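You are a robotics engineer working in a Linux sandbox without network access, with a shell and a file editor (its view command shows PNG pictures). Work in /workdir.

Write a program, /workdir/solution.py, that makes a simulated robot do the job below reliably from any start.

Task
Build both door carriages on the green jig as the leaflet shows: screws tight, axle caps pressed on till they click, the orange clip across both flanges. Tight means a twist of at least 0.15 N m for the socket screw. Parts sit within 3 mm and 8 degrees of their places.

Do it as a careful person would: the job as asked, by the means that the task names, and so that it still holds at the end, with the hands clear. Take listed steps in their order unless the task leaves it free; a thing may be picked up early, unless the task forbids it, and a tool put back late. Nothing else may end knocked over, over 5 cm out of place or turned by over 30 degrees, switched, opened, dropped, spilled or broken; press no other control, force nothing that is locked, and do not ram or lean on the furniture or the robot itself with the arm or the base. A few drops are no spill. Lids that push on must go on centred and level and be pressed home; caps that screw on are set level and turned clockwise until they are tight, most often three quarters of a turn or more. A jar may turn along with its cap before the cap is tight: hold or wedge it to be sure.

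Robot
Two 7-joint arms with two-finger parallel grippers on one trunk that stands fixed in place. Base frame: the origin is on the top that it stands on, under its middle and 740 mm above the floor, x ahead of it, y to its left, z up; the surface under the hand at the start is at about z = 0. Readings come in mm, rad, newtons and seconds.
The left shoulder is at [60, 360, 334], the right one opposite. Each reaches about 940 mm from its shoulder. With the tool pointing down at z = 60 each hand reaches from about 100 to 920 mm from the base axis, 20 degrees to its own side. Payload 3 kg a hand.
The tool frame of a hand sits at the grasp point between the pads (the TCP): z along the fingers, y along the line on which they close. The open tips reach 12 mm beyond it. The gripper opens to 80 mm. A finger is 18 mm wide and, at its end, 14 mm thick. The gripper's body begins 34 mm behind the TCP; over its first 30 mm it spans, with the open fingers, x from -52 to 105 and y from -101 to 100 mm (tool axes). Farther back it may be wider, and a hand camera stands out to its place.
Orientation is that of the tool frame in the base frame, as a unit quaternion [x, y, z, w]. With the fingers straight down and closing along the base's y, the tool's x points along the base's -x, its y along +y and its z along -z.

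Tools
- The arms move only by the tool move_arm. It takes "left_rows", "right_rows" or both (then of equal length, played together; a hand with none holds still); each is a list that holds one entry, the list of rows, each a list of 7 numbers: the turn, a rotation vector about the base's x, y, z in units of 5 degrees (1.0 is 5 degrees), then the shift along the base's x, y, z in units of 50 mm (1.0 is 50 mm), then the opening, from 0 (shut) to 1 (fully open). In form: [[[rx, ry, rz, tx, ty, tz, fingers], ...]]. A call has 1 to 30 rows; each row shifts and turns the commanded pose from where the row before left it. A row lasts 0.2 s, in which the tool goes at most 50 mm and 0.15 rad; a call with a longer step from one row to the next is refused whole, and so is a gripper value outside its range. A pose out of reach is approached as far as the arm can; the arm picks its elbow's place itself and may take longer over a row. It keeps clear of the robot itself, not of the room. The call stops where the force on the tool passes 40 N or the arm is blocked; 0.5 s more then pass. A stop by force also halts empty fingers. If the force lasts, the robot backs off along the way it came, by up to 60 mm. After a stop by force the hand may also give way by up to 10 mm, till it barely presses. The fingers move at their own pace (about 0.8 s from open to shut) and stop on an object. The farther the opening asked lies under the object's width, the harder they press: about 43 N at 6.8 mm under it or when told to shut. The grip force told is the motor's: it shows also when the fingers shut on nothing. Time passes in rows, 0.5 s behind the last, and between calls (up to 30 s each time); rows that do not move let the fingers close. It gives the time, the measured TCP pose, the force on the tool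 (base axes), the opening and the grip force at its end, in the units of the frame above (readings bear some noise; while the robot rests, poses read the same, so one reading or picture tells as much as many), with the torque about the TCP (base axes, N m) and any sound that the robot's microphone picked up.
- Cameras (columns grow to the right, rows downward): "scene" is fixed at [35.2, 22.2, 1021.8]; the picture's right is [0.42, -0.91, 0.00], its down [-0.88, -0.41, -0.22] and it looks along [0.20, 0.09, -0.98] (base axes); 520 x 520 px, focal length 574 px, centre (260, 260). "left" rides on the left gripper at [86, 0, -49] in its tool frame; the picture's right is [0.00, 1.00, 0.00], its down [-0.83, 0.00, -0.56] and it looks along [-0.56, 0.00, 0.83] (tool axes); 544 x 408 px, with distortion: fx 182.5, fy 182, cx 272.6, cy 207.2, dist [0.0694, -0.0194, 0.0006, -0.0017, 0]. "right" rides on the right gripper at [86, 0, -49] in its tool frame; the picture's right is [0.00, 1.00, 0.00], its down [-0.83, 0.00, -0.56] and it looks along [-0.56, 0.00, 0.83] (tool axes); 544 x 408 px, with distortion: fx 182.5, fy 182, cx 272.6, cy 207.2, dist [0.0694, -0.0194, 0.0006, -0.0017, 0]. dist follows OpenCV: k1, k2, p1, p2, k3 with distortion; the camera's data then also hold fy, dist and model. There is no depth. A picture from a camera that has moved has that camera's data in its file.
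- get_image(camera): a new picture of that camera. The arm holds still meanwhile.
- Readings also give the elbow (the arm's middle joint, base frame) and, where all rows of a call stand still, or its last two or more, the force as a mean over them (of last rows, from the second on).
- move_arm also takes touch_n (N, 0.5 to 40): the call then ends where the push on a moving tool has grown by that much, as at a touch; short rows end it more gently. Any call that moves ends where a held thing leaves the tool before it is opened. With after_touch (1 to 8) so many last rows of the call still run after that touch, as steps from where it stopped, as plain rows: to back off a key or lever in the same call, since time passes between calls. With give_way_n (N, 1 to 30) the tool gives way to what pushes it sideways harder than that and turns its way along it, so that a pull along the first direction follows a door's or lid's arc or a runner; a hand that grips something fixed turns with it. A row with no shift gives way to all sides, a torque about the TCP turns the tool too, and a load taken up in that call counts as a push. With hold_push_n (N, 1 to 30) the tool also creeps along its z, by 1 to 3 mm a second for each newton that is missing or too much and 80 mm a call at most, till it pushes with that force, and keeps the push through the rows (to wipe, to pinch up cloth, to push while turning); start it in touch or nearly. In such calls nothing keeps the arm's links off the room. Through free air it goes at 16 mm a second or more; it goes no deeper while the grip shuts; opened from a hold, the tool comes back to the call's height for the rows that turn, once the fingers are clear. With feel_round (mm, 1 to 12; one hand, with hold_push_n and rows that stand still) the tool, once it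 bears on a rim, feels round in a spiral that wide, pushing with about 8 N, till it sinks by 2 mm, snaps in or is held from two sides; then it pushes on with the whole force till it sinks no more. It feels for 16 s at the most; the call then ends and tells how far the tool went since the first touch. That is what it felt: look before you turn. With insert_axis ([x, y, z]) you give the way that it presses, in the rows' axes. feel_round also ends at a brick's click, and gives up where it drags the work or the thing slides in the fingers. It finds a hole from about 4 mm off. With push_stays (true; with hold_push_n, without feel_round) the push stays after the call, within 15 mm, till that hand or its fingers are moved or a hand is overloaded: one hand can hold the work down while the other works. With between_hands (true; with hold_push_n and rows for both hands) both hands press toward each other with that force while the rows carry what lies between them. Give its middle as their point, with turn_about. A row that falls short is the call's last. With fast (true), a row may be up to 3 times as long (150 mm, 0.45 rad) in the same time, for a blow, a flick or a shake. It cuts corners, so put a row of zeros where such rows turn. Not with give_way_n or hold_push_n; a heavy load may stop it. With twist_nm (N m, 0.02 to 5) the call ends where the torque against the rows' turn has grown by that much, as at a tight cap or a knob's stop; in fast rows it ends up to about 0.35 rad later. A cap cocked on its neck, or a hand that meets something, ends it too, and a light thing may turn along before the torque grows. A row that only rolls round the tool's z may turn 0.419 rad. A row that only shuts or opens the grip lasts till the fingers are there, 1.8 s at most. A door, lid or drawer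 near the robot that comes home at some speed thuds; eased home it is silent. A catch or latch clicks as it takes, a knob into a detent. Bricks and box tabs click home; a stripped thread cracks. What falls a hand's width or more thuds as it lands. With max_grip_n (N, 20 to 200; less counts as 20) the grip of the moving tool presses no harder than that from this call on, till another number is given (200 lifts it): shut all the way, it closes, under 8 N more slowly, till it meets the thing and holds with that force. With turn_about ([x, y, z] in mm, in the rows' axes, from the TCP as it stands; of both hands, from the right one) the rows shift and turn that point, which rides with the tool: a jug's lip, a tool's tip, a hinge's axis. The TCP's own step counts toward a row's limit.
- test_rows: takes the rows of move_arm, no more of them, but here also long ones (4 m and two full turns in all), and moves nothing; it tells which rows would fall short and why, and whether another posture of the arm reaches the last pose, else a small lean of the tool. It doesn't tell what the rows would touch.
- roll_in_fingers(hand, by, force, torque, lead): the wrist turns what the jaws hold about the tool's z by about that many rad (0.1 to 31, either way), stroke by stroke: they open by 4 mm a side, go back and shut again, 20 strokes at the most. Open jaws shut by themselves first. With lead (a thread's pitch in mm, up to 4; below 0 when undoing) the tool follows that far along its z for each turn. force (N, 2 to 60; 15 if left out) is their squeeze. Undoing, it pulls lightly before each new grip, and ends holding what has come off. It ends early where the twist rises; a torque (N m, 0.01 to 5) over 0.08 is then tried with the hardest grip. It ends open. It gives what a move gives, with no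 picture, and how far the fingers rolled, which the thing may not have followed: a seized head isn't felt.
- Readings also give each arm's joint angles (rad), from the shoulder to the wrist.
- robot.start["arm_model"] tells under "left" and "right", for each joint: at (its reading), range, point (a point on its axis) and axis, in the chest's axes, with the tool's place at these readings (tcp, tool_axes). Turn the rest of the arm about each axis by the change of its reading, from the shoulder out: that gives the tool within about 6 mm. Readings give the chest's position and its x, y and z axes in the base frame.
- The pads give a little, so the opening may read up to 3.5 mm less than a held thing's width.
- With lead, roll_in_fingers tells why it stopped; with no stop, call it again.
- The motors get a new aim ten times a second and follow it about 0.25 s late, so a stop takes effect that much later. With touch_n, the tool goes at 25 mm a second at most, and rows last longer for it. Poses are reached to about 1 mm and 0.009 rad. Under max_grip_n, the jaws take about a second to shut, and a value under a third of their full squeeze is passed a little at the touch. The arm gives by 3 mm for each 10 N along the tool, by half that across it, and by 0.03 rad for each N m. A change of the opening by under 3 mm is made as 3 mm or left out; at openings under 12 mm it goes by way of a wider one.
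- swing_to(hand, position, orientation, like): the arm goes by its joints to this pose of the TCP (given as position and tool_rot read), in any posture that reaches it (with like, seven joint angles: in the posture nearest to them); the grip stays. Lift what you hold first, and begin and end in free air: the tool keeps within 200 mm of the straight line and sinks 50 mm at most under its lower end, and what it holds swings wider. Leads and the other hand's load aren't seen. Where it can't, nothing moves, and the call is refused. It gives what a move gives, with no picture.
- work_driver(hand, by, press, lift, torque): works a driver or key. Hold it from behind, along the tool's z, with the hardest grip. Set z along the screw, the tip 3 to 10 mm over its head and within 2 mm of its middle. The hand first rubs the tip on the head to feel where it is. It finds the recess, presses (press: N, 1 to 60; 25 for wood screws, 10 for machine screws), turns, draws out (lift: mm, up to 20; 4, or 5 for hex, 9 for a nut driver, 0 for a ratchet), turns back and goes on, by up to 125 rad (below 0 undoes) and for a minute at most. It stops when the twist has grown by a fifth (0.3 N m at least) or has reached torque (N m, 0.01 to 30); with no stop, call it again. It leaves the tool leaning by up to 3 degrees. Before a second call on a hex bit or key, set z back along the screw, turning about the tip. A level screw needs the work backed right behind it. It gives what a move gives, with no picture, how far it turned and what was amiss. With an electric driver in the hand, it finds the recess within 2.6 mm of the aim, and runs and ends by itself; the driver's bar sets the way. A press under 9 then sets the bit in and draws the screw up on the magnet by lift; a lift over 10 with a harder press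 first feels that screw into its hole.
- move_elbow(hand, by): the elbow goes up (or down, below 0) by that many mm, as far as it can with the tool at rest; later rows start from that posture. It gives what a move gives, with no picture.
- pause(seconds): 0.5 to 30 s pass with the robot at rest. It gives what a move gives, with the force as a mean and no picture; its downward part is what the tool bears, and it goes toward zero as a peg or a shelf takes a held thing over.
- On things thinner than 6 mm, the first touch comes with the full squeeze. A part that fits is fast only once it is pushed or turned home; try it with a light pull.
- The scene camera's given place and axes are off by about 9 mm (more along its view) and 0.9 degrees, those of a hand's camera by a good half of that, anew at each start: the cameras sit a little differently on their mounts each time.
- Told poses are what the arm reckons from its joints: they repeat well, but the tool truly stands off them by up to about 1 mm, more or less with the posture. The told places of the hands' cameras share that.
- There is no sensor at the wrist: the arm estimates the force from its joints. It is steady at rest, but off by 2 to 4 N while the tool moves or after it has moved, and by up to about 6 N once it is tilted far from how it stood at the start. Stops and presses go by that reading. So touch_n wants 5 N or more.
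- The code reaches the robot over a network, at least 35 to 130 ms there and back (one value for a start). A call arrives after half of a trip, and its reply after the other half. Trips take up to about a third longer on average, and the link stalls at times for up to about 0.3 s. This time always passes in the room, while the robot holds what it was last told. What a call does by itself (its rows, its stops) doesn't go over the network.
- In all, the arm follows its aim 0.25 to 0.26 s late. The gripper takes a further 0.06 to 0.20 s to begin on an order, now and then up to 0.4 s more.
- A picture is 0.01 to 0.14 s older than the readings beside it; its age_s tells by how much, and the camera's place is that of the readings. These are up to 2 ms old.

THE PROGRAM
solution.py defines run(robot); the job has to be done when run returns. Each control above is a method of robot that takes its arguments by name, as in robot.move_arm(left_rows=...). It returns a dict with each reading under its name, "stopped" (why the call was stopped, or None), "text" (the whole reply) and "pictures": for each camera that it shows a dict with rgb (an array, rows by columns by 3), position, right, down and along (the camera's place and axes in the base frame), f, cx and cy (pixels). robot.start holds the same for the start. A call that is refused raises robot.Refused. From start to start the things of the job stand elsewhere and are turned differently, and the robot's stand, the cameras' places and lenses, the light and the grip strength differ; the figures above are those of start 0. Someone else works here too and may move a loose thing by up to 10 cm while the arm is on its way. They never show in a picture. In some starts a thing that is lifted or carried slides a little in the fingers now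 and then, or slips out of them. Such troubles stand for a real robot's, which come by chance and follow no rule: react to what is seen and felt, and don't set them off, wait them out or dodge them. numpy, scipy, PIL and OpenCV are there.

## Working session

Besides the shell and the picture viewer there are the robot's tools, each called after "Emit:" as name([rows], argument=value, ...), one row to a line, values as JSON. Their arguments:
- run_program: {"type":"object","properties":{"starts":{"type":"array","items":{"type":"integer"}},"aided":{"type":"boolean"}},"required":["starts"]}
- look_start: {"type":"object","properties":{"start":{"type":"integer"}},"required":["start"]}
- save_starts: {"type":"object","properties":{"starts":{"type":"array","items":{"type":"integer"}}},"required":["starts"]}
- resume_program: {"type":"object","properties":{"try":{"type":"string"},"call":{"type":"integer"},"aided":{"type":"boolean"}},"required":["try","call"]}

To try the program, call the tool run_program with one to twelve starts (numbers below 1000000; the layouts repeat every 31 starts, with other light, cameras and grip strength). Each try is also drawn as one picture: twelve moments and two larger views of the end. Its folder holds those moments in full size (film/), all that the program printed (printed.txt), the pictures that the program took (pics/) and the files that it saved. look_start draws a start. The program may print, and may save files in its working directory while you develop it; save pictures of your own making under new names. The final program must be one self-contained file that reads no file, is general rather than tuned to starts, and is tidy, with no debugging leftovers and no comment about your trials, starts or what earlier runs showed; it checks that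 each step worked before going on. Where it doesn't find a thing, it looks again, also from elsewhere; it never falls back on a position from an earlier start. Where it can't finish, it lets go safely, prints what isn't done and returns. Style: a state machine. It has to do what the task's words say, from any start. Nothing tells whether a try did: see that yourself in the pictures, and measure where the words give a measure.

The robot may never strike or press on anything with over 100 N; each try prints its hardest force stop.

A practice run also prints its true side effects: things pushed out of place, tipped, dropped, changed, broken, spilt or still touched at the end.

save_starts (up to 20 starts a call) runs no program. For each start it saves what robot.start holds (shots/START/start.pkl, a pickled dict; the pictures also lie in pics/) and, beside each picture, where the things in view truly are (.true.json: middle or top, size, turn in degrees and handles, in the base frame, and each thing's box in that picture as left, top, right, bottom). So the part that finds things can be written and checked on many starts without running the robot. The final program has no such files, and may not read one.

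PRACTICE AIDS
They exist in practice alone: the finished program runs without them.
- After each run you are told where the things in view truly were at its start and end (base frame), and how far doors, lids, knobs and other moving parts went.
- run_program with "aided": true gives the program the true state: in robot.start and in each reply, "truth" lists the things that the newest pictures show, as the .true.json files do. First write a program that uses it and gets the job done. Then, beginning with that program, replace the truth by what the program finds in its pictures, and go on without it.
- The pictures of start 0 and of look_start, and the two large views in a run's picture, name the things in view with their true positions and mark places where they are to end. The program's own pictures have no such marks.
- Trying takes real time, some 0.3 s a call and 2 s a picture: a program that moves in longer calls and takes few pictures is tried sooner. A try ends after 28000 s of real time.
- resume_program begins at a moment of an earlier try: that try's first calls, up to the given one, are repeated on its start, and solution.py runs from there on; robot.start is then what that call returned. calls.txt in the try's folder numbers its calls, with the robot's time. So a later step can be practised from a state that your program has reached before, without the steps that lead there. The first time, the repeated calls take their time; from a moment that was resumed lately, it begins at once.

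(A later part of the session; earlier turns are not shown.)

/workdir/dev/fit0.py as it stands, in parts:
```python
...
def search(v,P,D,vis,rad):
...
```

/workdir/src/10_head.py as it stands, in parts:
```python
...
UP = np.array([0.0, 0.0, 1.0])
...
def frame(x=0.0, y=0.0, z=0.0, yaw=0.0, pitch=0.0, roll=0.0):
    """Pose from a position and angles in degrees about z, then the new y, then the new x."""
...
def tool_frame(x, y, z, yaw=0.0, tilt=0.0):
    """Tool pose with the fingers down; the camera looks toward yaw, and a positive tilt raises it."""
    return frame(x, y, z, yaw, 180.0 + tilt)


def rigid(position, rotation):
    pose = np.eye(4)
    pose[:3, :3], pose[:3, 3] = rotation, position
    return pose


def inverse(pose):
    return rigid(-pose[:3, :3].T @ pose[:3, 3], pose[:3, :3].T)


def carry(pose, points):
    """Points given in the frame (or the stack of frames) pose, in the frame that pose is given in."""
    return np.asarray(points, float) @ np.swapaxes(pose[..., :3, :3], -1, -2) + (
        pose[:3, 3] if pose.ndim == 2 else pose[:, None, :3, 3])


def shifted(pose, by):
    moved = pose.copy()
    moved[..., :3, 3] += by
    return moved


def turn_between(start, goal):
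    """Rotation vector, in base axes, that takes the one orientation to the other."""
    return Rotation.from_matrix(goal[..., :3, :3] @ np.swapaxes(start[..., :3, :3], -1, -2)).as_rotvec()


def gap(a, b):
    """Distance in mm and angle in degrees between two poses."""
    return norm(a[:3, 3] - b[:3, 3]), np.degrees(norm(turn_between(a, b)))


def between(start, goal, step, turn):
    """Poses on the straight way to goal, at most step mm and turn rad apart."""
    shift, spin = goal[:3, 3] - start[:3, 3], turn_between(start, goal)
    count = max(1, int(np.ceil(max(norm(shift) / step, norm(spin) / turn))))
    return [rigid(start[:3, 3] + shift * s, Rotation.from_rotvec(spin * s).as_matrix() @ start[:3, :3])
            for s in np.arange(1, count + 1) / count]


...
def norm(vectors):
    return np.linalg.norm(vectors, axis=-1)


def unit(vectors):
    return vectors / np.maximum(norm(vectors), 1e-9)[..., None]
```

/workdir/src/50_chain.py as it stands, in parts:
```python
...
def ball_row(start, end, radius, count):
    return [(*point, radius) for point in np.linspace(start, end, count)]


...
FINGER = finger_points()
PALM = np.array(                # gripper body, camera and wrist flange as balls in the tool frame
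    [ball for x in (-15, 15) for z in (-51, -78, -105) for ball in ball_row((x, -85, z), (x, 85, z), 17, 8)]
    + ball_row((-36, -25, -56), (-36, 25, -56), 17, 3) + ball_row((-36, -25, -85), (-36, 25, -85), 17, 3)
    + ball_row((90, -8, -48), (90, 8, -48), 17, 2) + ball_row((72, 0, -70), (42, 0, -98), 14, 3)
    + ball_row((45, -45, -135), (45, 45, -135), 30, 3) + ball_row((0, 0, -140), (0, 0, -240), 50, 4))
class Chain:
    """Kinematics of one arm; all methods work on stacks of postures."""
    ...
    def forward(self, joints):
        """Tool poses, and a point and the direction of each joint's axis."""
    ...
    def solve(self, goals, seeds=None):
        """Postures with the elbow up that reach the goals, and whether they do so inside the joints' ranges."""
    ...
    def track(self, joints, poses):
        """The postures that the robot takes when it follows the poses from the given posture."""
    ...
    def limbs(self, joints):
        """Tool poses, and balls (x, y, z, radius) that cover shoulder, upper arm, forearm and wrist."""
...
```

```bash
cd /workdir; cat src/10_head.py src/50_chain.py > tmp/k.py; cat >> tmp/k.py <<'EOF'
import pickle,re
s=pickle.load(open('shots/0/start.pkl','rb'))
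C={h:Chain(s['arm_model'][h],np.array(s['chest position']),sg) for h,sg in (('right',1),('left',-1))}
c=C['right']
def cyl(P,x,y,r,z0,z1):
    a=norm(P[:,:2]-[x,y])-r; b=np.abs(P[:,2]-(z0+z1)/2)-(z1-z0)/2
    return np.hypot(np.maximum(a,0),np.maximum(b,0))+np.minimum(np.maximum(a,b),0)
def box(P,lo,hi):
    lo=np.array(lo);hi=np.array(hi); d=np.abs(P-(lo+hi)/2)-(hi-lo)/2
    return norm(np.maximum(d,0))+np.minimum(d.max(1),0)
def seg(P,a,b,r):
    a=np.array(a,float);b=np.array(b,float); t=np.clip((P-a)@(b-a)/((b-a)@(b-a)),0,1); return norm(P-a-t[:,None]*(b-a))-r
OB={'pbase':lambda P:cyl(P,0,0,50,0,90),'plate':lambda P:box(P,(-122,-25,90),(80,25,117)),'pole':lambda P:seg(P,(-12,0,103),(-150,0,850),22),
 'Lfoot':lambda P:cyl(P,60,360,74,0,140),'Lcol':lambda P:cyl(P,60,360,60,0,400),'Lback':lambda P:box(P,(-95,264,0),(55,456,100)),
 'Rfoot':lambda P:cyl(P,60,-360,74,0,140),'Rcol':lambda P:cyl(P,60,-360,60,0,400),'Rback':lambda P:box(P,(-95,-456,0),(55,-264,100))}
rows=[]
for l,T0,poses,op,text in pickle.load(open('runs/020_start31/t.pkl','rb')):
    m=re.search(r'\(row (\d+): (.*?); short by ([\d.]+)',text)
    if not m: print('free'); continue
    k=int(m[1]); why=m[2]
    if k<3 or 'meet' not in why: print('skip',k,why); continue
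    dense=between(T0,poses[0],20,.1)+between(poses[0],poses[1],20,.1)+poses[2:k]
    d=unit(poses[2][:3,3]-poses[1][:3,3]); dense[-1]=shifted(dense[-1],-d*float(m[3]))
    q=c.track(np.array(l['right_joint angles']),dense)[-1]
    T,B=c.limbs(q[None]); T=T[0]
    F=np.vstack([FINGER+[0,op/2,0],(FINGER+[0,op/2,0])*[1,-1,1]])
    G={'fing':np.c_[carry(T,F),np.zeros(len(F))],'body':np.c_[carry(T,PALM[:48,:3]),PALM[:48,3]],'clamp':np.c_[carry(T,PALM[48:54,:3]),PALM[48:54,3]],'cam':np.c_[carry(T,PALM[54:59,:3]),PALM[54:59,3]],'wrist':np.c_[carry(T,PALM[59:,:3]),PALM[59:,3]],'limb':B[0,9:]}
    res=[((f(g[:,:3])-g[:,3]).min(),a,b) for a,g in G.items() for b,f in OB.items() if not(a=='limb' and b[0]=='R')]
    LB=C['left'].limbs(np.array([l['left_joint angles']]))[1][0]
    res+=[((norm(g[:,None,:3]-LB[None,:,:3])-g[:,3:]-LB[:,3]).min(),a,'Larm') for a,g in G.items()]
    res+=[((norm(g[:,None,:3]-B[0,None,:9,:3])-g[:,3:]-B[0,:9,3]).min(),a,'own') for a,g in G.items() if a!='limb']
    res.sort(); rows.append((res[0][2],res[0][1],round(res[0][0]),[(round(a),b,c_) for a,b,c_ in res[1:2]],T[:3,3].round().tolist(),round(np.degrees(np.arctan2(-T[0,1],T[1,1]))),round(np.degrees(np.arcsin(T[2,0]))),why[-9:]))
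for r in sorted(rows): print(*r)
EOF
python3 tmp/k.py | sort | uniq -c | cut -c5-120
```

```text
  1 Larm limb -19 [(30, 'body', 'Lfoot')] [231.0, 246.0, 60.0] 58 40 ot's body
  1 Larm limb -4 [(32, 'clamp', 'Lfoot')] [192.0, 303.0, 60.0] 137 -20 ot's body
  1 Larm limb -6 [(21, 'cam', 'Lfoot')] [193.0, 271.0, 60.0] 9 20 ot's body
  1 Larm limb 12 [(41, 'clamp', 'Lfoot')] [186.0, 309.0, 17.0] 161 -30 other arm
  1 Larm limb 14 [(37, 'limb', 'Lcol')] [198.0, 297.0, 17.0] 158 -20 other arm
  1 Larm limb 16 [(37, 'limb', 'Lcol')] [254.0, 244.0, 17.0] 79 20 other arm
  1 Larm limb 21 [(34, 'clamp', 'Lfoot')] [168.0, 288.0, 17.0] 137 -30 ot's body
  1 Larm limb 3 [(25, 'limb', 'Lcol')] [189.0, 306.0, 17.0] 170 -20 ot's body
  1 Larm wrist 14 [(33, 'clamp', 'Lfoot')] [195.0, 270.0, 17.0] 137 0 other arm
  1 Larm wrist 15 [(31, 'clamp', 'Lfoot')] [157.0, 236.0, 17.0] 133 0 ot's body
  1 Larm wrist 18 [(28, 'body', 'Lfoot')] [238.0, 241.0, 60.0] 18 -20 other arm
  1 Larm wrist 18 [(32, 'limb', 'Larm')] [225.0, 272.0, 60.0] 121 0 other arm
  1 Larm wrist 18 [(48, 'wrist', 'Lfoot')] [267.0, 231.0, 60.0] 0 -20 other arm
  1 Larm wrist 19 [(33, 'limb', 'Larm')] [217.0, 255.0, 60.0] 155 0 other arm
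  1 Larm wrist 19 [(40, 'limb', 'Larm')] [217.0, 255.0, 60.0] -171 0 other arm
  1 Larm wrist 19 [(42, 'body', 'Lfoot')] [247.0, 235.0, 60.0] -168 20 other arm
  1 Larm wrist 20 [(27, 'wrist', 'Lcol')] [267.0, 208.0, 17.0] -38 -30 ot's body
  1 Larm wrist 21 [(62, 'clamp', 'Lfoot')] [193.0, 227.0, 60.0] 134 0 other arm
  1 Lback body 17 [(23, 'body', 'Lfoot')] [167.0, 233.0, 60.0] 72 -30 ot's body
  1 Lcol limb -3 [(-1, 'limb', 'Larm')] [253.0, 231.0, 17.0] 89 40 other arm
  1 Lfoot body 21 [(24, 'limb', 'Larm')] [154.0, 237.0, 60.0] 175 -20 other arm
  1 Lfoot body 22 [(32, 'limb', 'Larm')] [137.0, 241.0, 17.0] 168 -30 ot's body
  1 Lfoot body 23 [(37, 'body', 'Lcol')] [200.0, 267.0, 60.0] 92 -20 ot's body
  1 Lfoot body 24 [(27, 'cam', 'Lfoot')] [142.0, 240.0, 17.0] -4 40 ot's body
  1 Lfoot body 24 [(29, 'limb', 'Larm')] [169.0, 233.0, 17.0] -170 -30 ot's body
  1 Lfoot body 25 [(39, 'body', 'Lcol')] [238.0, 241.0, 17.0] 31 -20 ot's body
  1 Lfoot body 26 [(40, 'body', 'Lcol')] [228.0, 268.0, 60.0] 81 -20 ot's body
  1 Lfoot body 26 [(40, 'body', 'Lcol')] [230.0, 266.0, 17.0] 91 0 ot's body
  1 Lfoot body 26 [(40, 'body', 'Lcol')] [241.0, 256.0, 17.0] -135 20 ot's body
  1 Lfoot body 27 [(39, 'body', 'Lcol')] [220.0, 220.0, 60.0] 26 -20 ot's body
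  1 Lfoot body 27 [(41, 'body', 'Lcol')] [214.0, 257.0, 60.0] 77 -30 ot's body
  1 Lfoot body 28 [(42, 'body', 'Lcol')] [230.0, 267.0, 17.0] 81 -20 ot's body
  1 Lfoot body 29 [(43, 'body', 'Lcol')] [228.0, 248.0, 60.0] 62 -30 ot's body
  1 Lfoot cam 25 [(28, 'limb', 'Larm')] [220.0, 277.0, 17.0] -5 20 ot's body
  1 Lfoot cam 32 [(46, 'cam', 'Lcol')] [241.0, 256.0, 17.0] -11 0 ot's body
  1 Lfoot cam 33 [(47, 'cam', 'Lcol')] [222.0, 219.0, 17.0] -35 0 ot's body
  1 Lfoot cam 33 [(47, 'cam', 'Lcol')] [236.0, 243.0, 17.0] -17 0 ot's body
  1 Lfoot wrist -6 [(8, 'wrist', 'Lcol')] [231.0, 246.0, 17.0] 4 -30 ot's body
  1 Lfoot wrist 22 [(27, 'cam', 'Lfoot')] [225.0, 272.0, 17.0] 7 0 ot's body
  1 Rcol wrist 17 [(25, 'wrist', 'Rfoot')] [273.0, -234.0, 17.0] -175 40 ot's body
  1 Rcol wrist 28 [(30, 'wrist', 'own')] [193.0, -200.0, 60.0] -154 20 ot's body
  1 Rfoot body 16 [(30, 'body', 'Rcol')] [183.0, -200.0, 17.0] -175 20 ot's body
  1 Rfoot body 22 [(36, 'body', 'Rcol')] [189.0, -226.0, 17.0] 171 0 ot's body
  1 Rfoot body 24 [(35, 'body', 'Rcol')] [218.0, -221.0, 60.0] 104 -20 ot's body
  1 Rfoot body 24 [(38, 'body', 'Rcol')] [220.0, -265.0, 17.0] 143 -20 ot's body
  1 Rfoot body 25 [(39, 'body', 'Rcol')] [112.0, -200.0, 17.0] -167 -30 ot's body
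  1 Rfoot body 28 [(42, 'body', 'Rcol')] [211.0, -222.0, 17.0] 119 0 ot's body
  1 Rfoot body 29 [(43, 'body', 'Rcol')] [237.0, -255.0, 17.0] 128 0 ot's body
  1 Rfoot body 30 [(33, 'body', 'Rback')] [184.0, -200.0, 17.0] -43 -30 ot's body
  1 Rfoot body 30 [(33, 'body', 'Rback')] [185.0, -200.0, 17.0] -42 -30 ot's body
  1 Rfoot body 31 [(38, 'body', 'Rback')] [215.0, -221.0, 17.0] 138 40 ot's body
  1 Rfoot body 31 [(45, 'body', 'Rcol')] [238.0, -254.0, 17.0] 125 0 ot's body
  1 Rfoot body 32 [(46, 'body', 'Rcol')] [216.0, -221.0, 17.0] 137 20 ot's body
  1 Rfoot body 37 [(48, 'clamp', 'Rfoot')] [196.0, -279.0, 60.0] 166 -30 ot's body
  1 Rfoot cam 18 [(32, 'cam', 'Rcol')] [182.0, -288.0, 17.0] 71 40 ot's body
  1 Rfoot cam 23 [(37, 'cam', 'Rcol')] [173.0, -229.0, 17.0] 80 20 ot's body
  1 Rfoot cam 30 [(35, 'wrist', 'Rfoot')] [177.0, -200.0, 17.0] 82 0 ot's body
  1 Rfoot cam 33 [(47, 'cam', 'Rcol')] [202.0, -200.0, 17.0] 48 0 ot's body
  1 Rfoot cam 33 [(47, 'cam', 'Rcol')] [225.0, -262.0, 17.0] 42 20 ot's body
  1 Rfoot cam 34 [(48, 'cam', 'Rcol')] [198.0, -225.0, 17.0] 47 20 ot's body
  1 Rfoot clamp 29 [(36, 'wrist', 'Rfoot')] [154.0, -233.0, 17.0] -138 0 ot's body
  1 Rfoot wrist -7 [(7, 'wrist', 'Rcol')] [194.0, -200.0, 17.0] 83 -30 ot's body
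  1 Rfoot wrist 11 [(25, 'wrist', 'Rcol')] [217.0, -221.0, 17.0] 3 -20 ot's body
  1 Rfoot wrist 13 [(27, 'wrist', 'Rcol')] [246.0, -250.0, 17.0] 6 -20 ot's body
  1 Rfoot wrist 24 [(26, 'body', 'Rfoot')] [160.0, -200.0, 17.0] 3 0 ot's body
  1 Rfoot wrist 9 [(21, 'wrist', 'Rcol')] [211.0, -271.0, 17.0] -13 0 ot's body
  3 free
  1 own wrist 20 [(39, 'wrist', 'Rfoot')] [241.0, -216.0, 17.0] 41 -20 ot's body
  1 pbase body -10 [(-9, 'body', 'plate')] [113.0, 7.0, 17.0] 120 -20 ot's body
  1 pbase body -23 [(-6, 'body', 'plate')] [9.0, -121.0, 17.0] 159 0 ot's body
  1 pbase body -26 [(-22, 'body', 'plate')] [96.0, -65.0, 17.0] 29 0 ot's body
  1 pbase body 37 [(43, 'clamp', 'plate')] [111.0, -88.0, 60.0] 87 -30 ot's body
  1 pbase clamp -18 [(-12, 'clamp', 'plate')] [43.0, -73.0, 17.0] 122 0 ot's body
  1 plate body -11 [(-5, 'body', 'pbase')] [134.0, -59.0, 17.0] 62 -20 ot's body
  1 plate body -12 [(-5, 'body', 'pbase')] [94.0, 43.0, 17.0] -43 40 ot's body
  1 plate body -14 [(2, 'limb', 'pole')] [79.0, 18.0, 60.0] 51 20 ot's body
  1 plate body -15 [(1, 'clamp', 'pbase')] [49.0, -72.0, 17.0] 174 -30 ot's body
  1 plate body -21 [(-14, 'cam', 'pbase')] [82.0, 17.0, 17.0] -33 20 ot's body
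  1 plate body -21 [(-3, 'clamp', 'plate')] [96.0, 42.0, 60.0] 132 -20 ot's body
  1 plate body -21 [(-8, 'clamp', 'plate')] [104.0, 10.0, 60.0] 116 -30 ot's body
  1 plate body -21 [(-9, 'limb', 'pole')] [13.0, 83.0, 60.0] -145 -20 ot's body
  1 plate body -21 [(2, 'fing', 'plate')] [77.0, 52.0, 60.0] -20 20 ot's body
  1 plate body -22 [(-17, 'body', 'pbase')] [97.0, -15.0, 17.0] 41 0 ot's body
  1 plate body -22 [(-18, 'body', 'pbase')] [116.0, 32.0, 17.0] 122 -20 ot's body
  1 plate body -23 [(-12, 'clamp', 'pbase')] [104.0, -64.0, 17.0] 164 20 ot's body
  1 plate body -23 [(-14, 'wrist', 'pole')] [63.0, 23.0, 60.0] 42 0 ot's body
  1 plate body -23 [(-18, 'clamp', 'plate')] [79.0, -12.0, 60.0] -150 0 ot's body
  1 plate body -23 [(-18, 'wrist', 'plate')] [117.0, -18.0, 17.0] 145 20 ot's body
  1 plate body -23 [(-18, 'wrist', 'plate')] [119.0, 5.0, 17.0] -151 20 ot's body
  1 plate body -23 [(-18, 'wrist', 'plate')] [121.0, -19.0, 17.0] 178 20 ot's body
  1 plate body -23 [(-21, 'body', 'pbase')] [108.0, -63.0, 17.0] -164 20 ot's body
  1 plate body -23 [(-4, 'body', 'pbase')] [67.0, -102.0, 60.0] 3 -20 ot's body
  1 plate body -23 [(3, 'fing', 'plate')] [114.0, 33.0, 60.0] 121 0 ot's body
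  1 plate body -24 [(-12, 'clamp', 'plate')] [157.0, 12.0, 60.0] 151 40 ot's body
  1 plate body -27 [(-18, 'body', 'pbase')] [146.0, -23.0, 17.0] 46 -30 ot's body
  1 plate body -28 [(-27, 'clamp', 'plate')] [103.0, 10.0, 60.0] -160 20 ot's body
  1 plate body -30 [(-4, 'body', 'pbase')] [117.0, -18.0, 60.0] 49 -20 ot's body
  1 plate body -8 [(-8, 'body', 'pbase')] [131.0, -60.0, 17.0] 64 -20 ot's body
  1 plate body -9 [(14, 'body', 'pbase')] [167.0, -70.0, 17.0] 42 -30 ot's body
  1 plate cam -18 [(1, 'cam', 'pbase')] [105.0, -64.0, 60.0] -21 0 ot's body
  1 plate cam -19 [(-10, 'cam', 'pbase')] [155.0, -7.0, 60.0] -17 -30 ot's body
  1 plate cam -20 [(-14, 'cam', 'pbase')] [80.0, -68.0, 17.0] -35 20 ot's body
  1 plate cam -9 [(-8, 'cam', 'pbase')] [157.0, -24.0, 60.0] 4 -30 ot's body
  1 plate clamp -27 [(-25, 'body', 'plate')] [104.0, 10.0, 60.0] -172 20 ot's body
  1 plate clamp -29 [(-22, 'body', 'plate')] [102.0, -16.0, 17.0] 119 0 ot's body
  1 plate limb 15 [(28, 'body', 'Lfoot')] [204.0, 224.0, 17.0] 56 -30 ot's body
  1 plate wrist -12 [(10, 'cam', 'plate')] [178.0, -27.0, 17.0] -18 -20 ot's body
  1 plate wrist -17 [(8, 'cam', 'plate')] [179.0, 1.0, 17.0] 10 -20 ot's body
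  1 plate wrist -42 [(-15, 'body', 'plate')] [151.0, 14.0, 17.0] -152 40 ot's body
  1 pole limb -75 [(-13, 'limb', 'plate')] [220.0, 220.0, 17.0] -147 40 ot's body
  1 skip 11 joint 4 at its end (1 is at the shoulder)
  1 skip 11 joint 4, 7 at its end (1 is at the shoulder)
  2 skip 13 joint 4, 6 at its end (1 is at the shoulder)
  1 skip 17 joint 4 at its end (1 is at the shoulder)
  1 skip 2 the arm would meet the other arm
  1 skip 2 the arm would meet the robot's body
  1 skip 21 joint 4 at its end (1 is at the shoulder)
  1 skip 6 joint 4 at its end (1 is at the shoulder)
  1 skip 7 joint 4 at its end (1 is at the shoulder)
  2 skip 8 joint 4 at its end (1 is at the shoulder)
  2 skip 9 joint 4 at its end (1 is at the shoulder)
```

```bash
cd /workdir/src; cat > 20_shapes.py <<'EOF'

# ---------------------------------------------------------------------------------------------- shapes

class Box:
    """A box along the axes of its part."""

    def __init__(self, low, high):
        self.low, self.high = np.array(low, float), np.array(high, float)
        points, tangents = [], []
        for axis in range(3):
            count = int(np.clip((self.high - self.low)[axis] / 3, 2, 16))
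            others = [(axis + 1) % 3, (axis + 2) % 3]
            for corner in itertools.product(*np.c_[self.low, self.high][others]):
                edge = np.empty((count, 3))
                edge[:, axis] = np.linspace(self.low[axis], self.high[axis], 2 * count + 1)[1::2]
                edge[:, others] = corner
                points.append(edge)
                tangents.append(np.tile(np.eye(3)[axis], (count, 1)))
        self.outline = np.vstack(points), np.vstack(tangents)
        self.corners = np.array(list(itertools.product(*np.c_[self.low, self.high])))

    def edges(self, eye):
        """Points on the edges, and the edges' directions there."""
        return self.outline

    def distance(self, points):
        beyond = np.abs(points - (self.low + self.high) / 2) - (self.high - self.low) / 2
        return norm(np.maximum(beyond, 0)) + np.minimum(beyond.max(-1), 0)

    def hides(self, points, eye):
        """Which of the points the shape hides from the eye."""
        rays = eye - points + 1e-9
        first, second = (self.low + 0.05 - points) / rays, (self.high - 0.05 - points) / rays
        enter, leave = np.minimum(first, second).max(1), np.maximum(first, second).min(1)
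        return (enter < leave) & (leave > 0) & (enter < 1)


class Cylinder:
    """A cylinder along the z axis of its part."""

    def __init__(self, x, y, radius, bottom, top):
        self.centre, self.radius, self.bottom, self.top = np.array([x, y], float), radius, bottom, top
        angles = np.linspace(0, 2 * np.pi, 4 * int(np.clip(radius * 0.8, 3, 8)), endpoint=False)
        self.spokes = np.c_[np.cos(angles), np.sin(angles)]
        self.corners = np.vstack([self.rim(bottom)[0], self.rim(top)[0]])

    def rim(self, height):
        level = np.zeros(len(self.spokes))
        return (np.c_[self.centre + self.radius * self.spokes, level + height],
                np.c_[-self.spokes[:, 1], self.spokes[:, 0], level])

    def edges(self, eye):
        toward = eye[:2] - self.centre
        spread = np.arccos(min(self.radius / max(norm(toward), 1e-6), 1))
        heights = np.linspace(self.bottom, self.top, 2 * int(np.clip((self.top - self.bottom) / 2, 1, 8)) + 1)[1::2]
        pieces = [self.rim(self.bottom), self.rim(self.top)]
        for angle in np.arctan2(toward[1], toward[0]) + np.array([spread, -spread]):
            foot = self.centre + self.radius * np.array([np.cos(angle), np.sin(angle)])
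            pieces.append((np.c_[np.tile(foot, (len(heights), 1)), heights], np.tile(UP, (len(heights), 1))))
        return tuple(np.vstack(column) for column in zip(*pieces))

    def distance(self, points):
        across = norm(points[..., :2] - self.centre) - self.radius
        along = np.abs(points[..., 2] - (self.bottom + self.top) / 2) - (self.top - self.bottom) / 2
        return np.hypot(np.maximum(across, 0), np.maximum(along, 0)) + np.minimum(np.maximum(across, along), 0)

    def hides(self, points, eye):
        rays, offsets = eye - points + 1e-9, points[:, :2] - self.centre
        a, b = (rays[:, :2] ** 2).sum(1), (offsets * rays[:, :2]).sum(1)
        square = b * b - a * ((offsets ** 2).sum(1) - (self.radius - 0.05) ** 2)
        root = np.sqrt(np.maximum(square, 0))
        first = (self.bottom + 0.05 - points[:, 2]) / rays[:, 2]
        second = (self.top - 0.05 - points[:, 2]) / rays[:, 2]
        enter = np.maximum((-b - root) / a, np.minimum(first, second))
        leave = np.minimum((-b + root) / a, np.maximum(first, second))
        return (square > 0) & (enter < leave) & (leave > 0) & (enter < 1)


class Kind:
    """What a thing is made of: solids, and rings (x, y, radius, height) that show on its faces."""

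    def __init__(self, name, solids, rings=(), margin=0.0):
        self.name, self.solids, self.margin = name, solids, margin
        self.rings = [Cylinder(x, y, radius, z, z).rim(z) for x, y, radius, z in rings]
        self.corners = np.vstack([solid.corners for solid in solids])
        self.middle = (self.corners.min(0) + self.corners.max(0)) / 2
        self.radius = norm(self.corners - self.middle).max()

    def distance(self, points):
        return np.min([solid.distance(points) for solid in self.solids], 0) - self.margin


@dataclass(eq=False)
class Thing:
    kind: Kind
    pose: np.ndarray

    @property
    def middle(self):
        return carry(self.pose, self.kind.middle)

    def distance(self, points):
        return self.kind.distance(carry(inverse(self.pose), points))

EOF
cat > 60_arm.py <<'EOF'

# ------------------------------------------------------------------------------------------------ room

POST = Kind('post', [Cylinder(0, 0, 50, 0, 90), Box((-125, -26, 88), (82, 26, 118))], margin=3)
MAST = Kind('mast', [Cylinder(0, 0, 25, 0, 950)], margin=22)
FOOT = Kind('arm base', [Cylinder(0, 0, 74, 0, 120), Box((-155, -96, 0), (-5, 96, 90)), Cylinder(0, 0, 60, 0, 300)],
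            margin=28)
FAR = 30.0                      # clearances are worked out up to this distance


class Room:
    """Everything that an arm has to keep clear of."""

    def __init__(self):
        self.arms = []
        self.things = []
        self.body = [Thing(POST, frame()), Thing(MAST, frame(-12, 0, 103, pitch=-10.5))]

    @staticmethod
    def hand_balls(opening, load):
        """Fingers, carried part and gripper in the tool frame, swollen by the room that each of them needs."""
        finger = FINGER + [0, opening / 2, 0]
        small = [finger, finger * [1, -1, 1]] + ([] if load is None else [load])
        small = np.vstack(small)
        return np.c_[small, np.full(len(small), 1.0)], PALM + [0, 0, 0, 6]

    def clearance(self, arm, joints, opening, load=None, skip=()):
        """For each posture, the room left around the arm in mm; below 0 it is too close to something."""
        poses, limbs = arm.chain.limbs(joints)
        small, palm = self.hand_balls(opening, load)
        hand = np.vstack([small, palm])
        centres = np.concatenate([carry(poses, hand[:, :3]), limbs[:, :, :3]], 1)
        radii = np.r_[hand[:, 3], limbs[0, :, 3] + 8]
        big = slice(len(small), None)
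        room = np.full(centres.shape[:2], FAR)
        room[:, big] = np.minimum(centres[:, big, 2] - radii[big], FAR)
        room[:, :len(small)][centres[:, :len(small), 2] < -0.5] = -1
        own = Thing(FOOT, frame(*arm.chain.shoulder[:2]))
        for thing in self.things + self.body + [own] + [Thing(FOOT, frame(*other.chain.shoulder[:2]))
                                                        for other in self.arms if other is not arm]:
            if thing in skip:
                continue
            reach = thing.kind.radius + thing.kind.margin + radii + FAR
            near = ((centres - thing.middle) ** 2).sum(-1) < reach ** 2
            if thing is own:
                near[:, len(hand):len(hand) + 16] = False
            if near.any():
                left = thing.distance(centres[near]) - np.broadcast_to(radii, near.shape)[near]
                room[near] = np.minimum(room[near], left)
        least = room.min(1)
        palms = slice(len(small), len(hand))
        apart = norm(centres[:, palms, None] - limbs[:, None, :9, :3]) - radii[palms, None] - limbs[0, :9, 3]
        least = np.minimum(least, apart.min((1, 2)) - 16)
        for other in self.arms:
            if other is not arm:
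                balls = other.balls()
                balls = balls[norm(balls[:, None, :3] - centres[:, -30::2].reshape(-1, 3)).min(1) < 330]
                if len(balls):
                    apart = norm(centres[:, big, None] - balls[:, :3]) - radii[big, None] - balls[:, 3]
                    least = np.minimum(least, apart.min((1, 2)) - 18)
        return least


# ---------------------------------------------------------------------------------------------- motion

class Blocked(Trouble):
    """The arm did not get where it was sent."""


class Dropped(Trouble):
    """The part left the fingers."""


class Link:
    """Calls the robot and keeps its latest readings."""

    def __init__(self, robot):
        self.robot, self.readings = robot, robot.start

    def call(self, control, **arguments):
        try:
            self.readings = getattr(self.robot, control)(**arguments)
        except self.robot.Refused as refusal:
            raise Blocked(f'{control} was refused: {refusal}') from None
        return self.readings


class Arm:
    """Moves one arm: straight short moves, and travel along planned ways."""

    def __init__(self, link, room, side):
        start = link.robot.start
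        self.link, self.room, self.side = link, room, side
        self.sign = 1 if side == 'right' else -1
        self.chain = Chain(start['arm_model'][side], np.array(start['chest position']), self.sign)
        self.order = float(np.clip(self.opening, 0, 80))       # the opening that the fingers are told to keep
        self.load = None                                       # corners of the carried part, in the tool frame
        room.arms.append(self)

    def reading(self, name):
        return np.array(self.link.readings[f'{self.side}_{name}'], float)

    @property
    def pose(self):
        return rigid(self.reading('position'), Rotation.from_quat(self.reading('tool_rot')).as_matrix())

    @property
    def joints(self):
        return self.reading('joint angles')

    @property
    def opening(self):
        return float(self.reading('opening'))

    def balls(self):
        pose, limbs = self.chain.limbs(self.joints[None])
        hand = np.array([(0, y, z, 48) for y in (-62, 0, 62) for z in (-30, -90)] + [(80, 0, -60, 35)]
                        + ball_row((0, 0, -140), (0, 0, -240), 55, 3), float)
        return np.vstack([limbs[0], np.c_[carry(pose[0], hand[:, :3]), hand[:, 3]]])

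    def clearance(self, joints, opening=None, skip=()):
        return self.room.clearance(self, joints, self.opening if opening is None else opening, self.load, skip)

    def send(self, poses, rests=0, **options):
        """One call that leads the tool from where it is through the poses; gives the reason if it stopped."""
        rows, last = [], self.pose
        for pose in poses:
            rows.append([*np.degrees(turn_between(last, pose)) / 5, *(pose - last)[:3, 3] / 50, self.order / 80])
            last = pose
        rows += [[0.0] * 6 + [self.order / 80]] * rests
        reply = self.link.call('move_arm', **{f'{self.side}_rows': [np.array(rows).tolist()]}, **options)
        self.check_load()
        return reply['stopped']

    def check_load(self):
        if self.load is not None and (self.opening < 1.5 or 'left the tool' in (self.link.readings['stopped'] or '')):
            self.load = None
            raise Dropped('the part left the fingers')

    def move(self, poses, rests=0):
        """Follows the poses through free air."""
        for first in range(0, len(poses), 28):
            batch = poses[first:first + 28]
            stopped = self.send(batch, rests if first + 28 >= len(poses) else 0)
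            distance, angle = gap(self.pose, batch[-1])
            if stopped or distance > 5 or angle > 3:
                raise Blocked(stopped or f'the {self.side} arm fell short')

    def line(self, goal, step=20.0, rests=0):
        self.move(between(self.pose, goal, step, 0.12), rests)

    def feel(self, goal, force=6.0, step=4.0):
        """Goes toward the goal until it touches something; tells whether it did."""
        poses = between(self.pose, goal, step, 0.1)
        return any(self.send(poses[first:first + 30], touch_n=force) for first in range(0, len(poses), 30))

    def grip(self, opening):
        self.order = float(np.clip(opening, 0, 80))
        if opening > 0:
            self.load = None
        self.send([], rests=1)

    def swing(self, pose, posture):
        reply = self.link.call('swing_to', hand=self.side, position=pose[:3, 3].tolist(), like=posture.tolist(),
                               orientation=Rotation.from_matrix(pose[:3, :3]).as_quat().tolist())
        self.check_load()
        if reply['stopped']:
            raise Blocked(reply['stopped'])

    def stretch(self, start, end, step):
        """Postures between two others, near enough together to be rows of one call."""
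        poses = self.chain.forward(np.linspace(start, end, 13))[0]
        most = max(norm(np.diff(poses[:, :3, 3], axis=0)).max() / step,
                   norm(turn_between(poses[:-1], poses[1:])).max() / 0.125, np.abs(end - start).max() / 12 / 0.2)
        return np.linspace(start, end, max(1, int(np.ceil(12 * most))) + 1)[1:]

    def detours(self, start, end):
        """Lists of postures to pass on the way, the plainest first."""
        yield []
        ends = np.array([start, end])
        poses = self.chain.forward(ends)[0]
        outward = unit((poses[:, :3, 3] - self.chain.shoulder) * [1, 1, 0])
        for height, out in ((25, 0), (60, 15), (110, 30), (110, -60), (190, 40), (190, -90)):
            raised, fine = self.chain.solve(shifted(poses, height * UP + out * outward), ends)
            if fine.any():
                yield list(raised[fine])
        random = np.random.default_rng(0)
        for count in range(150):
            vias = ends + random.normal(size=(2, 7)) * [0.35, 0.3, 0, 0.3, 0.3, 0.35, 0.6] - [0, 0.25, 0, 0, 0, 0, 0]
            vias = np.clip(vias, self.chain.low + 0.2, self.chain.high - [0.2, 0.2, 0.2, 0.06, 0.2, 0.2, 0.2])
            yield [vias.mean(0)] if count % 3 == 0 else list(vias)

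    def route(self, end, opening, step):
        """Postures that lead to the end posture and keep well clear of the room."""
        start, best = self.joints, (-np.inf, None)
        ends = self.clearance(np.array([start, end]), opening)
        for count, vias in enumerate(self.detours(start, end)):
            stops = [start, *vias, end]
            path = np.vstack([self.stretch(a, b, step) for a, b in zip(stops, stops[1:])])
            dense = np.vstack([path, (path + np.vstack([start, path[:-1]])) / 2])
            away = norm((dense[:, None] - [start, end]) * [1, 1, 0.5, 1, 0.4, 0.6, 0.3])
            wanted = np.minimum(12, (np.minimum(ends, 12) - 1 + 30 * away).min(1))
            spare = (self.clearance(dense, opening) - wanted).min()
            if spare >= 0:
                return path
            best = max(best, (spare - 0.01 * len(path), path), key=lambda entry: entry[0])
            if count > 30 and best[0] > -7:
                break
        if best[0] < -9:
            raise Blocked(f'no clear way for the {self.side} arm')
        return best[1]

    def strays(self, postures, planned):
        """How far the elbow is from its planned place; huge where a joint is at its end."""
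        elbows = self.chain.forward(np.vstack([postures, planned]))[1][:, 3]
        inside = ((postures > self.chain.low + 0.01) & (postures < self.chain.high - 0.01)).all(1)
        twisted = np.abs(postures - planned)[:, [2, 4]].max(1) > 1.1
        return np.where(inside & ~twisted, norm(elbows[:len(postures)] - elbows[len(postures):]), np.inf)

    def travel(self, goal, posture=None, opening=None):
        """Goes to the goal by a planned way, putting the elbow back wherever the robot would let it drift."""
        if posture is None:
            (posture,), (fine,) = self.chain.solve(goal[None])
            if not fine:
                raise Blocked(f'out of reach of the {self.side} arm')
        if opening is not None:
            self.order = float(opening)
        width = max(self.opening, self.order)
        path = self.route(posture, width, 42.0 if self.load is None else 26.0)
        poses = self.chain.forward(path)[0]
        poses[-1] = goal
        done = 0
        while done < len(path):
            postures = self.chain.track(self.joints, poses[done:])
            floor = np.minimum(self.clearance(path[done:], width), 5) - 2
            fine = (self.strays(postures, path[done:]) < 110) & (self.clearance(postures, width) >= floor)
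            count = len(fine) if fine.all() else int(np.argmin(fine))
            self.move(poses[done:done + count], rests=int(fine.all()))
            done += count
            if done < len(path):
                self.swing(poses[done], path[done])
                done += 1
        if self.strays(self.joints[None], posture[None])[0] > 60:
            self.swing(goal, posture)
        if abs(self.opening - self.order) > 3 and self.order > 0:
            self.grip(self.order)

    def park(self):
        x, y = self.chain.shoulder[:2] + [185, -295 * self.sign]
        goal = tool_frame(x, y, 270, -58 * self.sign)
        if gap(self.pose, goal)[0] > 10:
            self.travel(goal)

EOF
cd /workdir; cat > dev/survey0.py <<'EOF'
import pickle,time
UNSEEN=[Thing(Kind('unseen',[Box((-100,-800,0),(800,800,108))]),frame()),Thing(Kind('unseen',[Box((0,-600,-300),(400,700,310))]),frame(470,0,0,pitch=27))]
VIEWS=[(330,-590,200,150,10),(410,-400,200,0,15),(400,-250,150,-40,5),(370,-290,190,180,15),(280,-140,200,180,10),(300,-160,150,90,0),(400,-110,210,0,15),(340,20,170,110,20)]
def run(robot):
    link=Link(robot); room=Room(); arms=[Arm(link,room,s) for s in ('right','left')]
    room.things=list(UNSEEN); log=[]
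    for a in arms:
        p=a.pose
        if p[0,3]>430: a.line(shifted(p,[430-p[0,3],0,max(0,310-p[2,3])]),40)
    n=[0]; sw=Arm.swing
    def swing(s,*k): n[0]+=1; sw(s,*k)
    Arm.swing=swing
    arms[1].park()
    for a in arms:
        for x,y,z,yaw,tilt in VIEWS:
            t=time.process_time()
            try: a.travel(tool_frame(x,y*a.sign,z,yaw*a.sign,tilt))
            except Trouble as e: print('trouble',a.side,x,y,e); continue
            o=robot.get_image(camera=a.side); log.append((a.side,o,link.readings))
            print(a.side,x,y,link.readings['clock'],n[0],round(time.process_time()-t,2),end='; ')
        a.park()
    pickle.dump((robot.start,log),open('survey.pkl','wb'))
EOF
cat src/10_head.py src/20_shapes.py src/50_chain.py src/60_arm.py dev/survey0.py > solution.py
```

```text
(no output)
```

Emit:
run_program(starts=[1], aided=true)

```text
start 1: the program ran to its end; ended at 86 s after 38 calls; force stops 0; side effects: none; picture: runs/021_start1/film.png
truly, at the start (base frame, mm): roller bracket middle [132.0, 63.0, 13.0], turned -21.0 degrees; anti-jump block middle [220.0, -495.0, 11.0], turned -79.0 degrees; door wheel middle [258.0, 81.0, 6.0], turned -119.0 degrees; door wheel middle [372.0, 73.0, 6.0], turned -142.0 degrees; roller bracket middle [444.0, -85.0, 13.0], turned -129.0 degrees; anti-jump block middle [270.0, -358.0, 11.0], turned -4.0 degrees; door wheel middle [494.0, 172.0, 6.0], turned 83.0 degrees; door wheel middle [463.0, 430.0, 6.0], turned 15.0 degrees; pair clip middle [140.0, -171.0, 9.0], turned 23.0 degrees; socket screw middle [145.0, -163.0, 22.0], turned 146.0 degrees; axle cap middle [447.0, -272.0, 6.0], turned 112.0 degrees; axle cap middle [221.0, -289.0, 6.0], turned -40.0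 degrees; socket screw middle [491.0, -210.0, 6.0], turned -14.0 degrees; axle cap middle [416.0, -208.0, 6.0], turned 98.0 degrees; axle cap middle [550.0, -401.0, 6.0], turned 174.0 degrees; leaflet middle [638.0, -69.0, 133.0], turned -93.0 degrees
truly, at the end (base frame, mm): roller bracket middle [132.0, 63.0, 13.0], turned -21.0 degrees; anti-jump block middle [220.0, -495.0, 11.0], turned -79.0 degrees; door wheel middle [258.0, 81.0, 6.0], turned -119.0 degrees; door wheel middle [372.0, 73.0, 6.0], turned -142.0 degrees; roller bracket middle [444.0, -85.0, 13.0], turned -129.0 degrees; anti-jump block middle [270.0, -358.0, 11.0], turned -4.0 degrees; door wheel middle [494.0, 172.0, 6.0], turned 83.0 degrees; door wheel middle [463.0, 430.0, 6.0], turned 15.0 degrees; pair clip middle [140.0, -171.0, 9.0], turned 23.0 degrees; socket screw middle [145.0, -163.0, 22.0], turned 146.0 degrees; axle cap middle [447.0, -272.0, 6.0], turned 112.0 degrees; axle cap middle [221.0, -289.0, 6.0], turned -40.0 degrees; socket screw middle [491.0, -210.0, 6.0], turned -14.0 degrees; axle cap middle [416.0, -208.0, 6.0], turned 98.0 degrees; axle cap middle [550.0, -401.0, 6.0], turned 174.0 degrees; hex key middle [324.0, -535.0, 54.0], turned -89.0 degrees
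right 330 -590 17.4 2 0.06; right 410 -400 22.7 2 0.05; right 400 -250 27.2 3 0.03; trouble right 370 -290 out of reach of the right arm
trouble right 280 -140 out of reach of the right arm
right 300 -160 32.0 3 0.05; right 400 -110 35.8 3 0.05; right 340 20 40.0 3 0.04; left 330 -590 56.9 5 0.06; left 410 -400 64.4 6 0.05; left 400 -250 66.6 6 0.03; trouble left 370 -290 out of reach of the left arm
trouble left 280 -140 out of reach of the left arm
left 300 -160 71.3 6 0.05; left 400 -110 74.9 6 0.04; left 340 20 79.0 6 0.04;
```

```bash
cd /workdir; cat > dev/smont.py <<'EOF'
import pickle,cv2,numpy as np,sys,glob
d=sorted(glob.glob('runs/*'))[-1] if len(sys.argv)<2 else sys.argv[1]
st,L=pickle.load(open(d+'/survey.pkl','rb'))
ims=[]
for i,(h,o,r) in enumerate(L):
    a=cv2.resize(o['pictures'][h]['rgb'][::-1,::-1,::-1],(480,360),interpolation=cv2.INTER_AREA).copy(); cv2.putText(a,f'{i} {h}',(5,15),0,0.5,(0,255,255),1); ims.append(a)
while len(ims)%4: ims.append(0*ims[0])
cv2.imwrite('tmp/a.png',np.vstack([np.hstack(ims[i:i+4]) for i in range(0,len(ims),4)]))
EOF
python3 dev/smont.py
```

```text
(no output)
```

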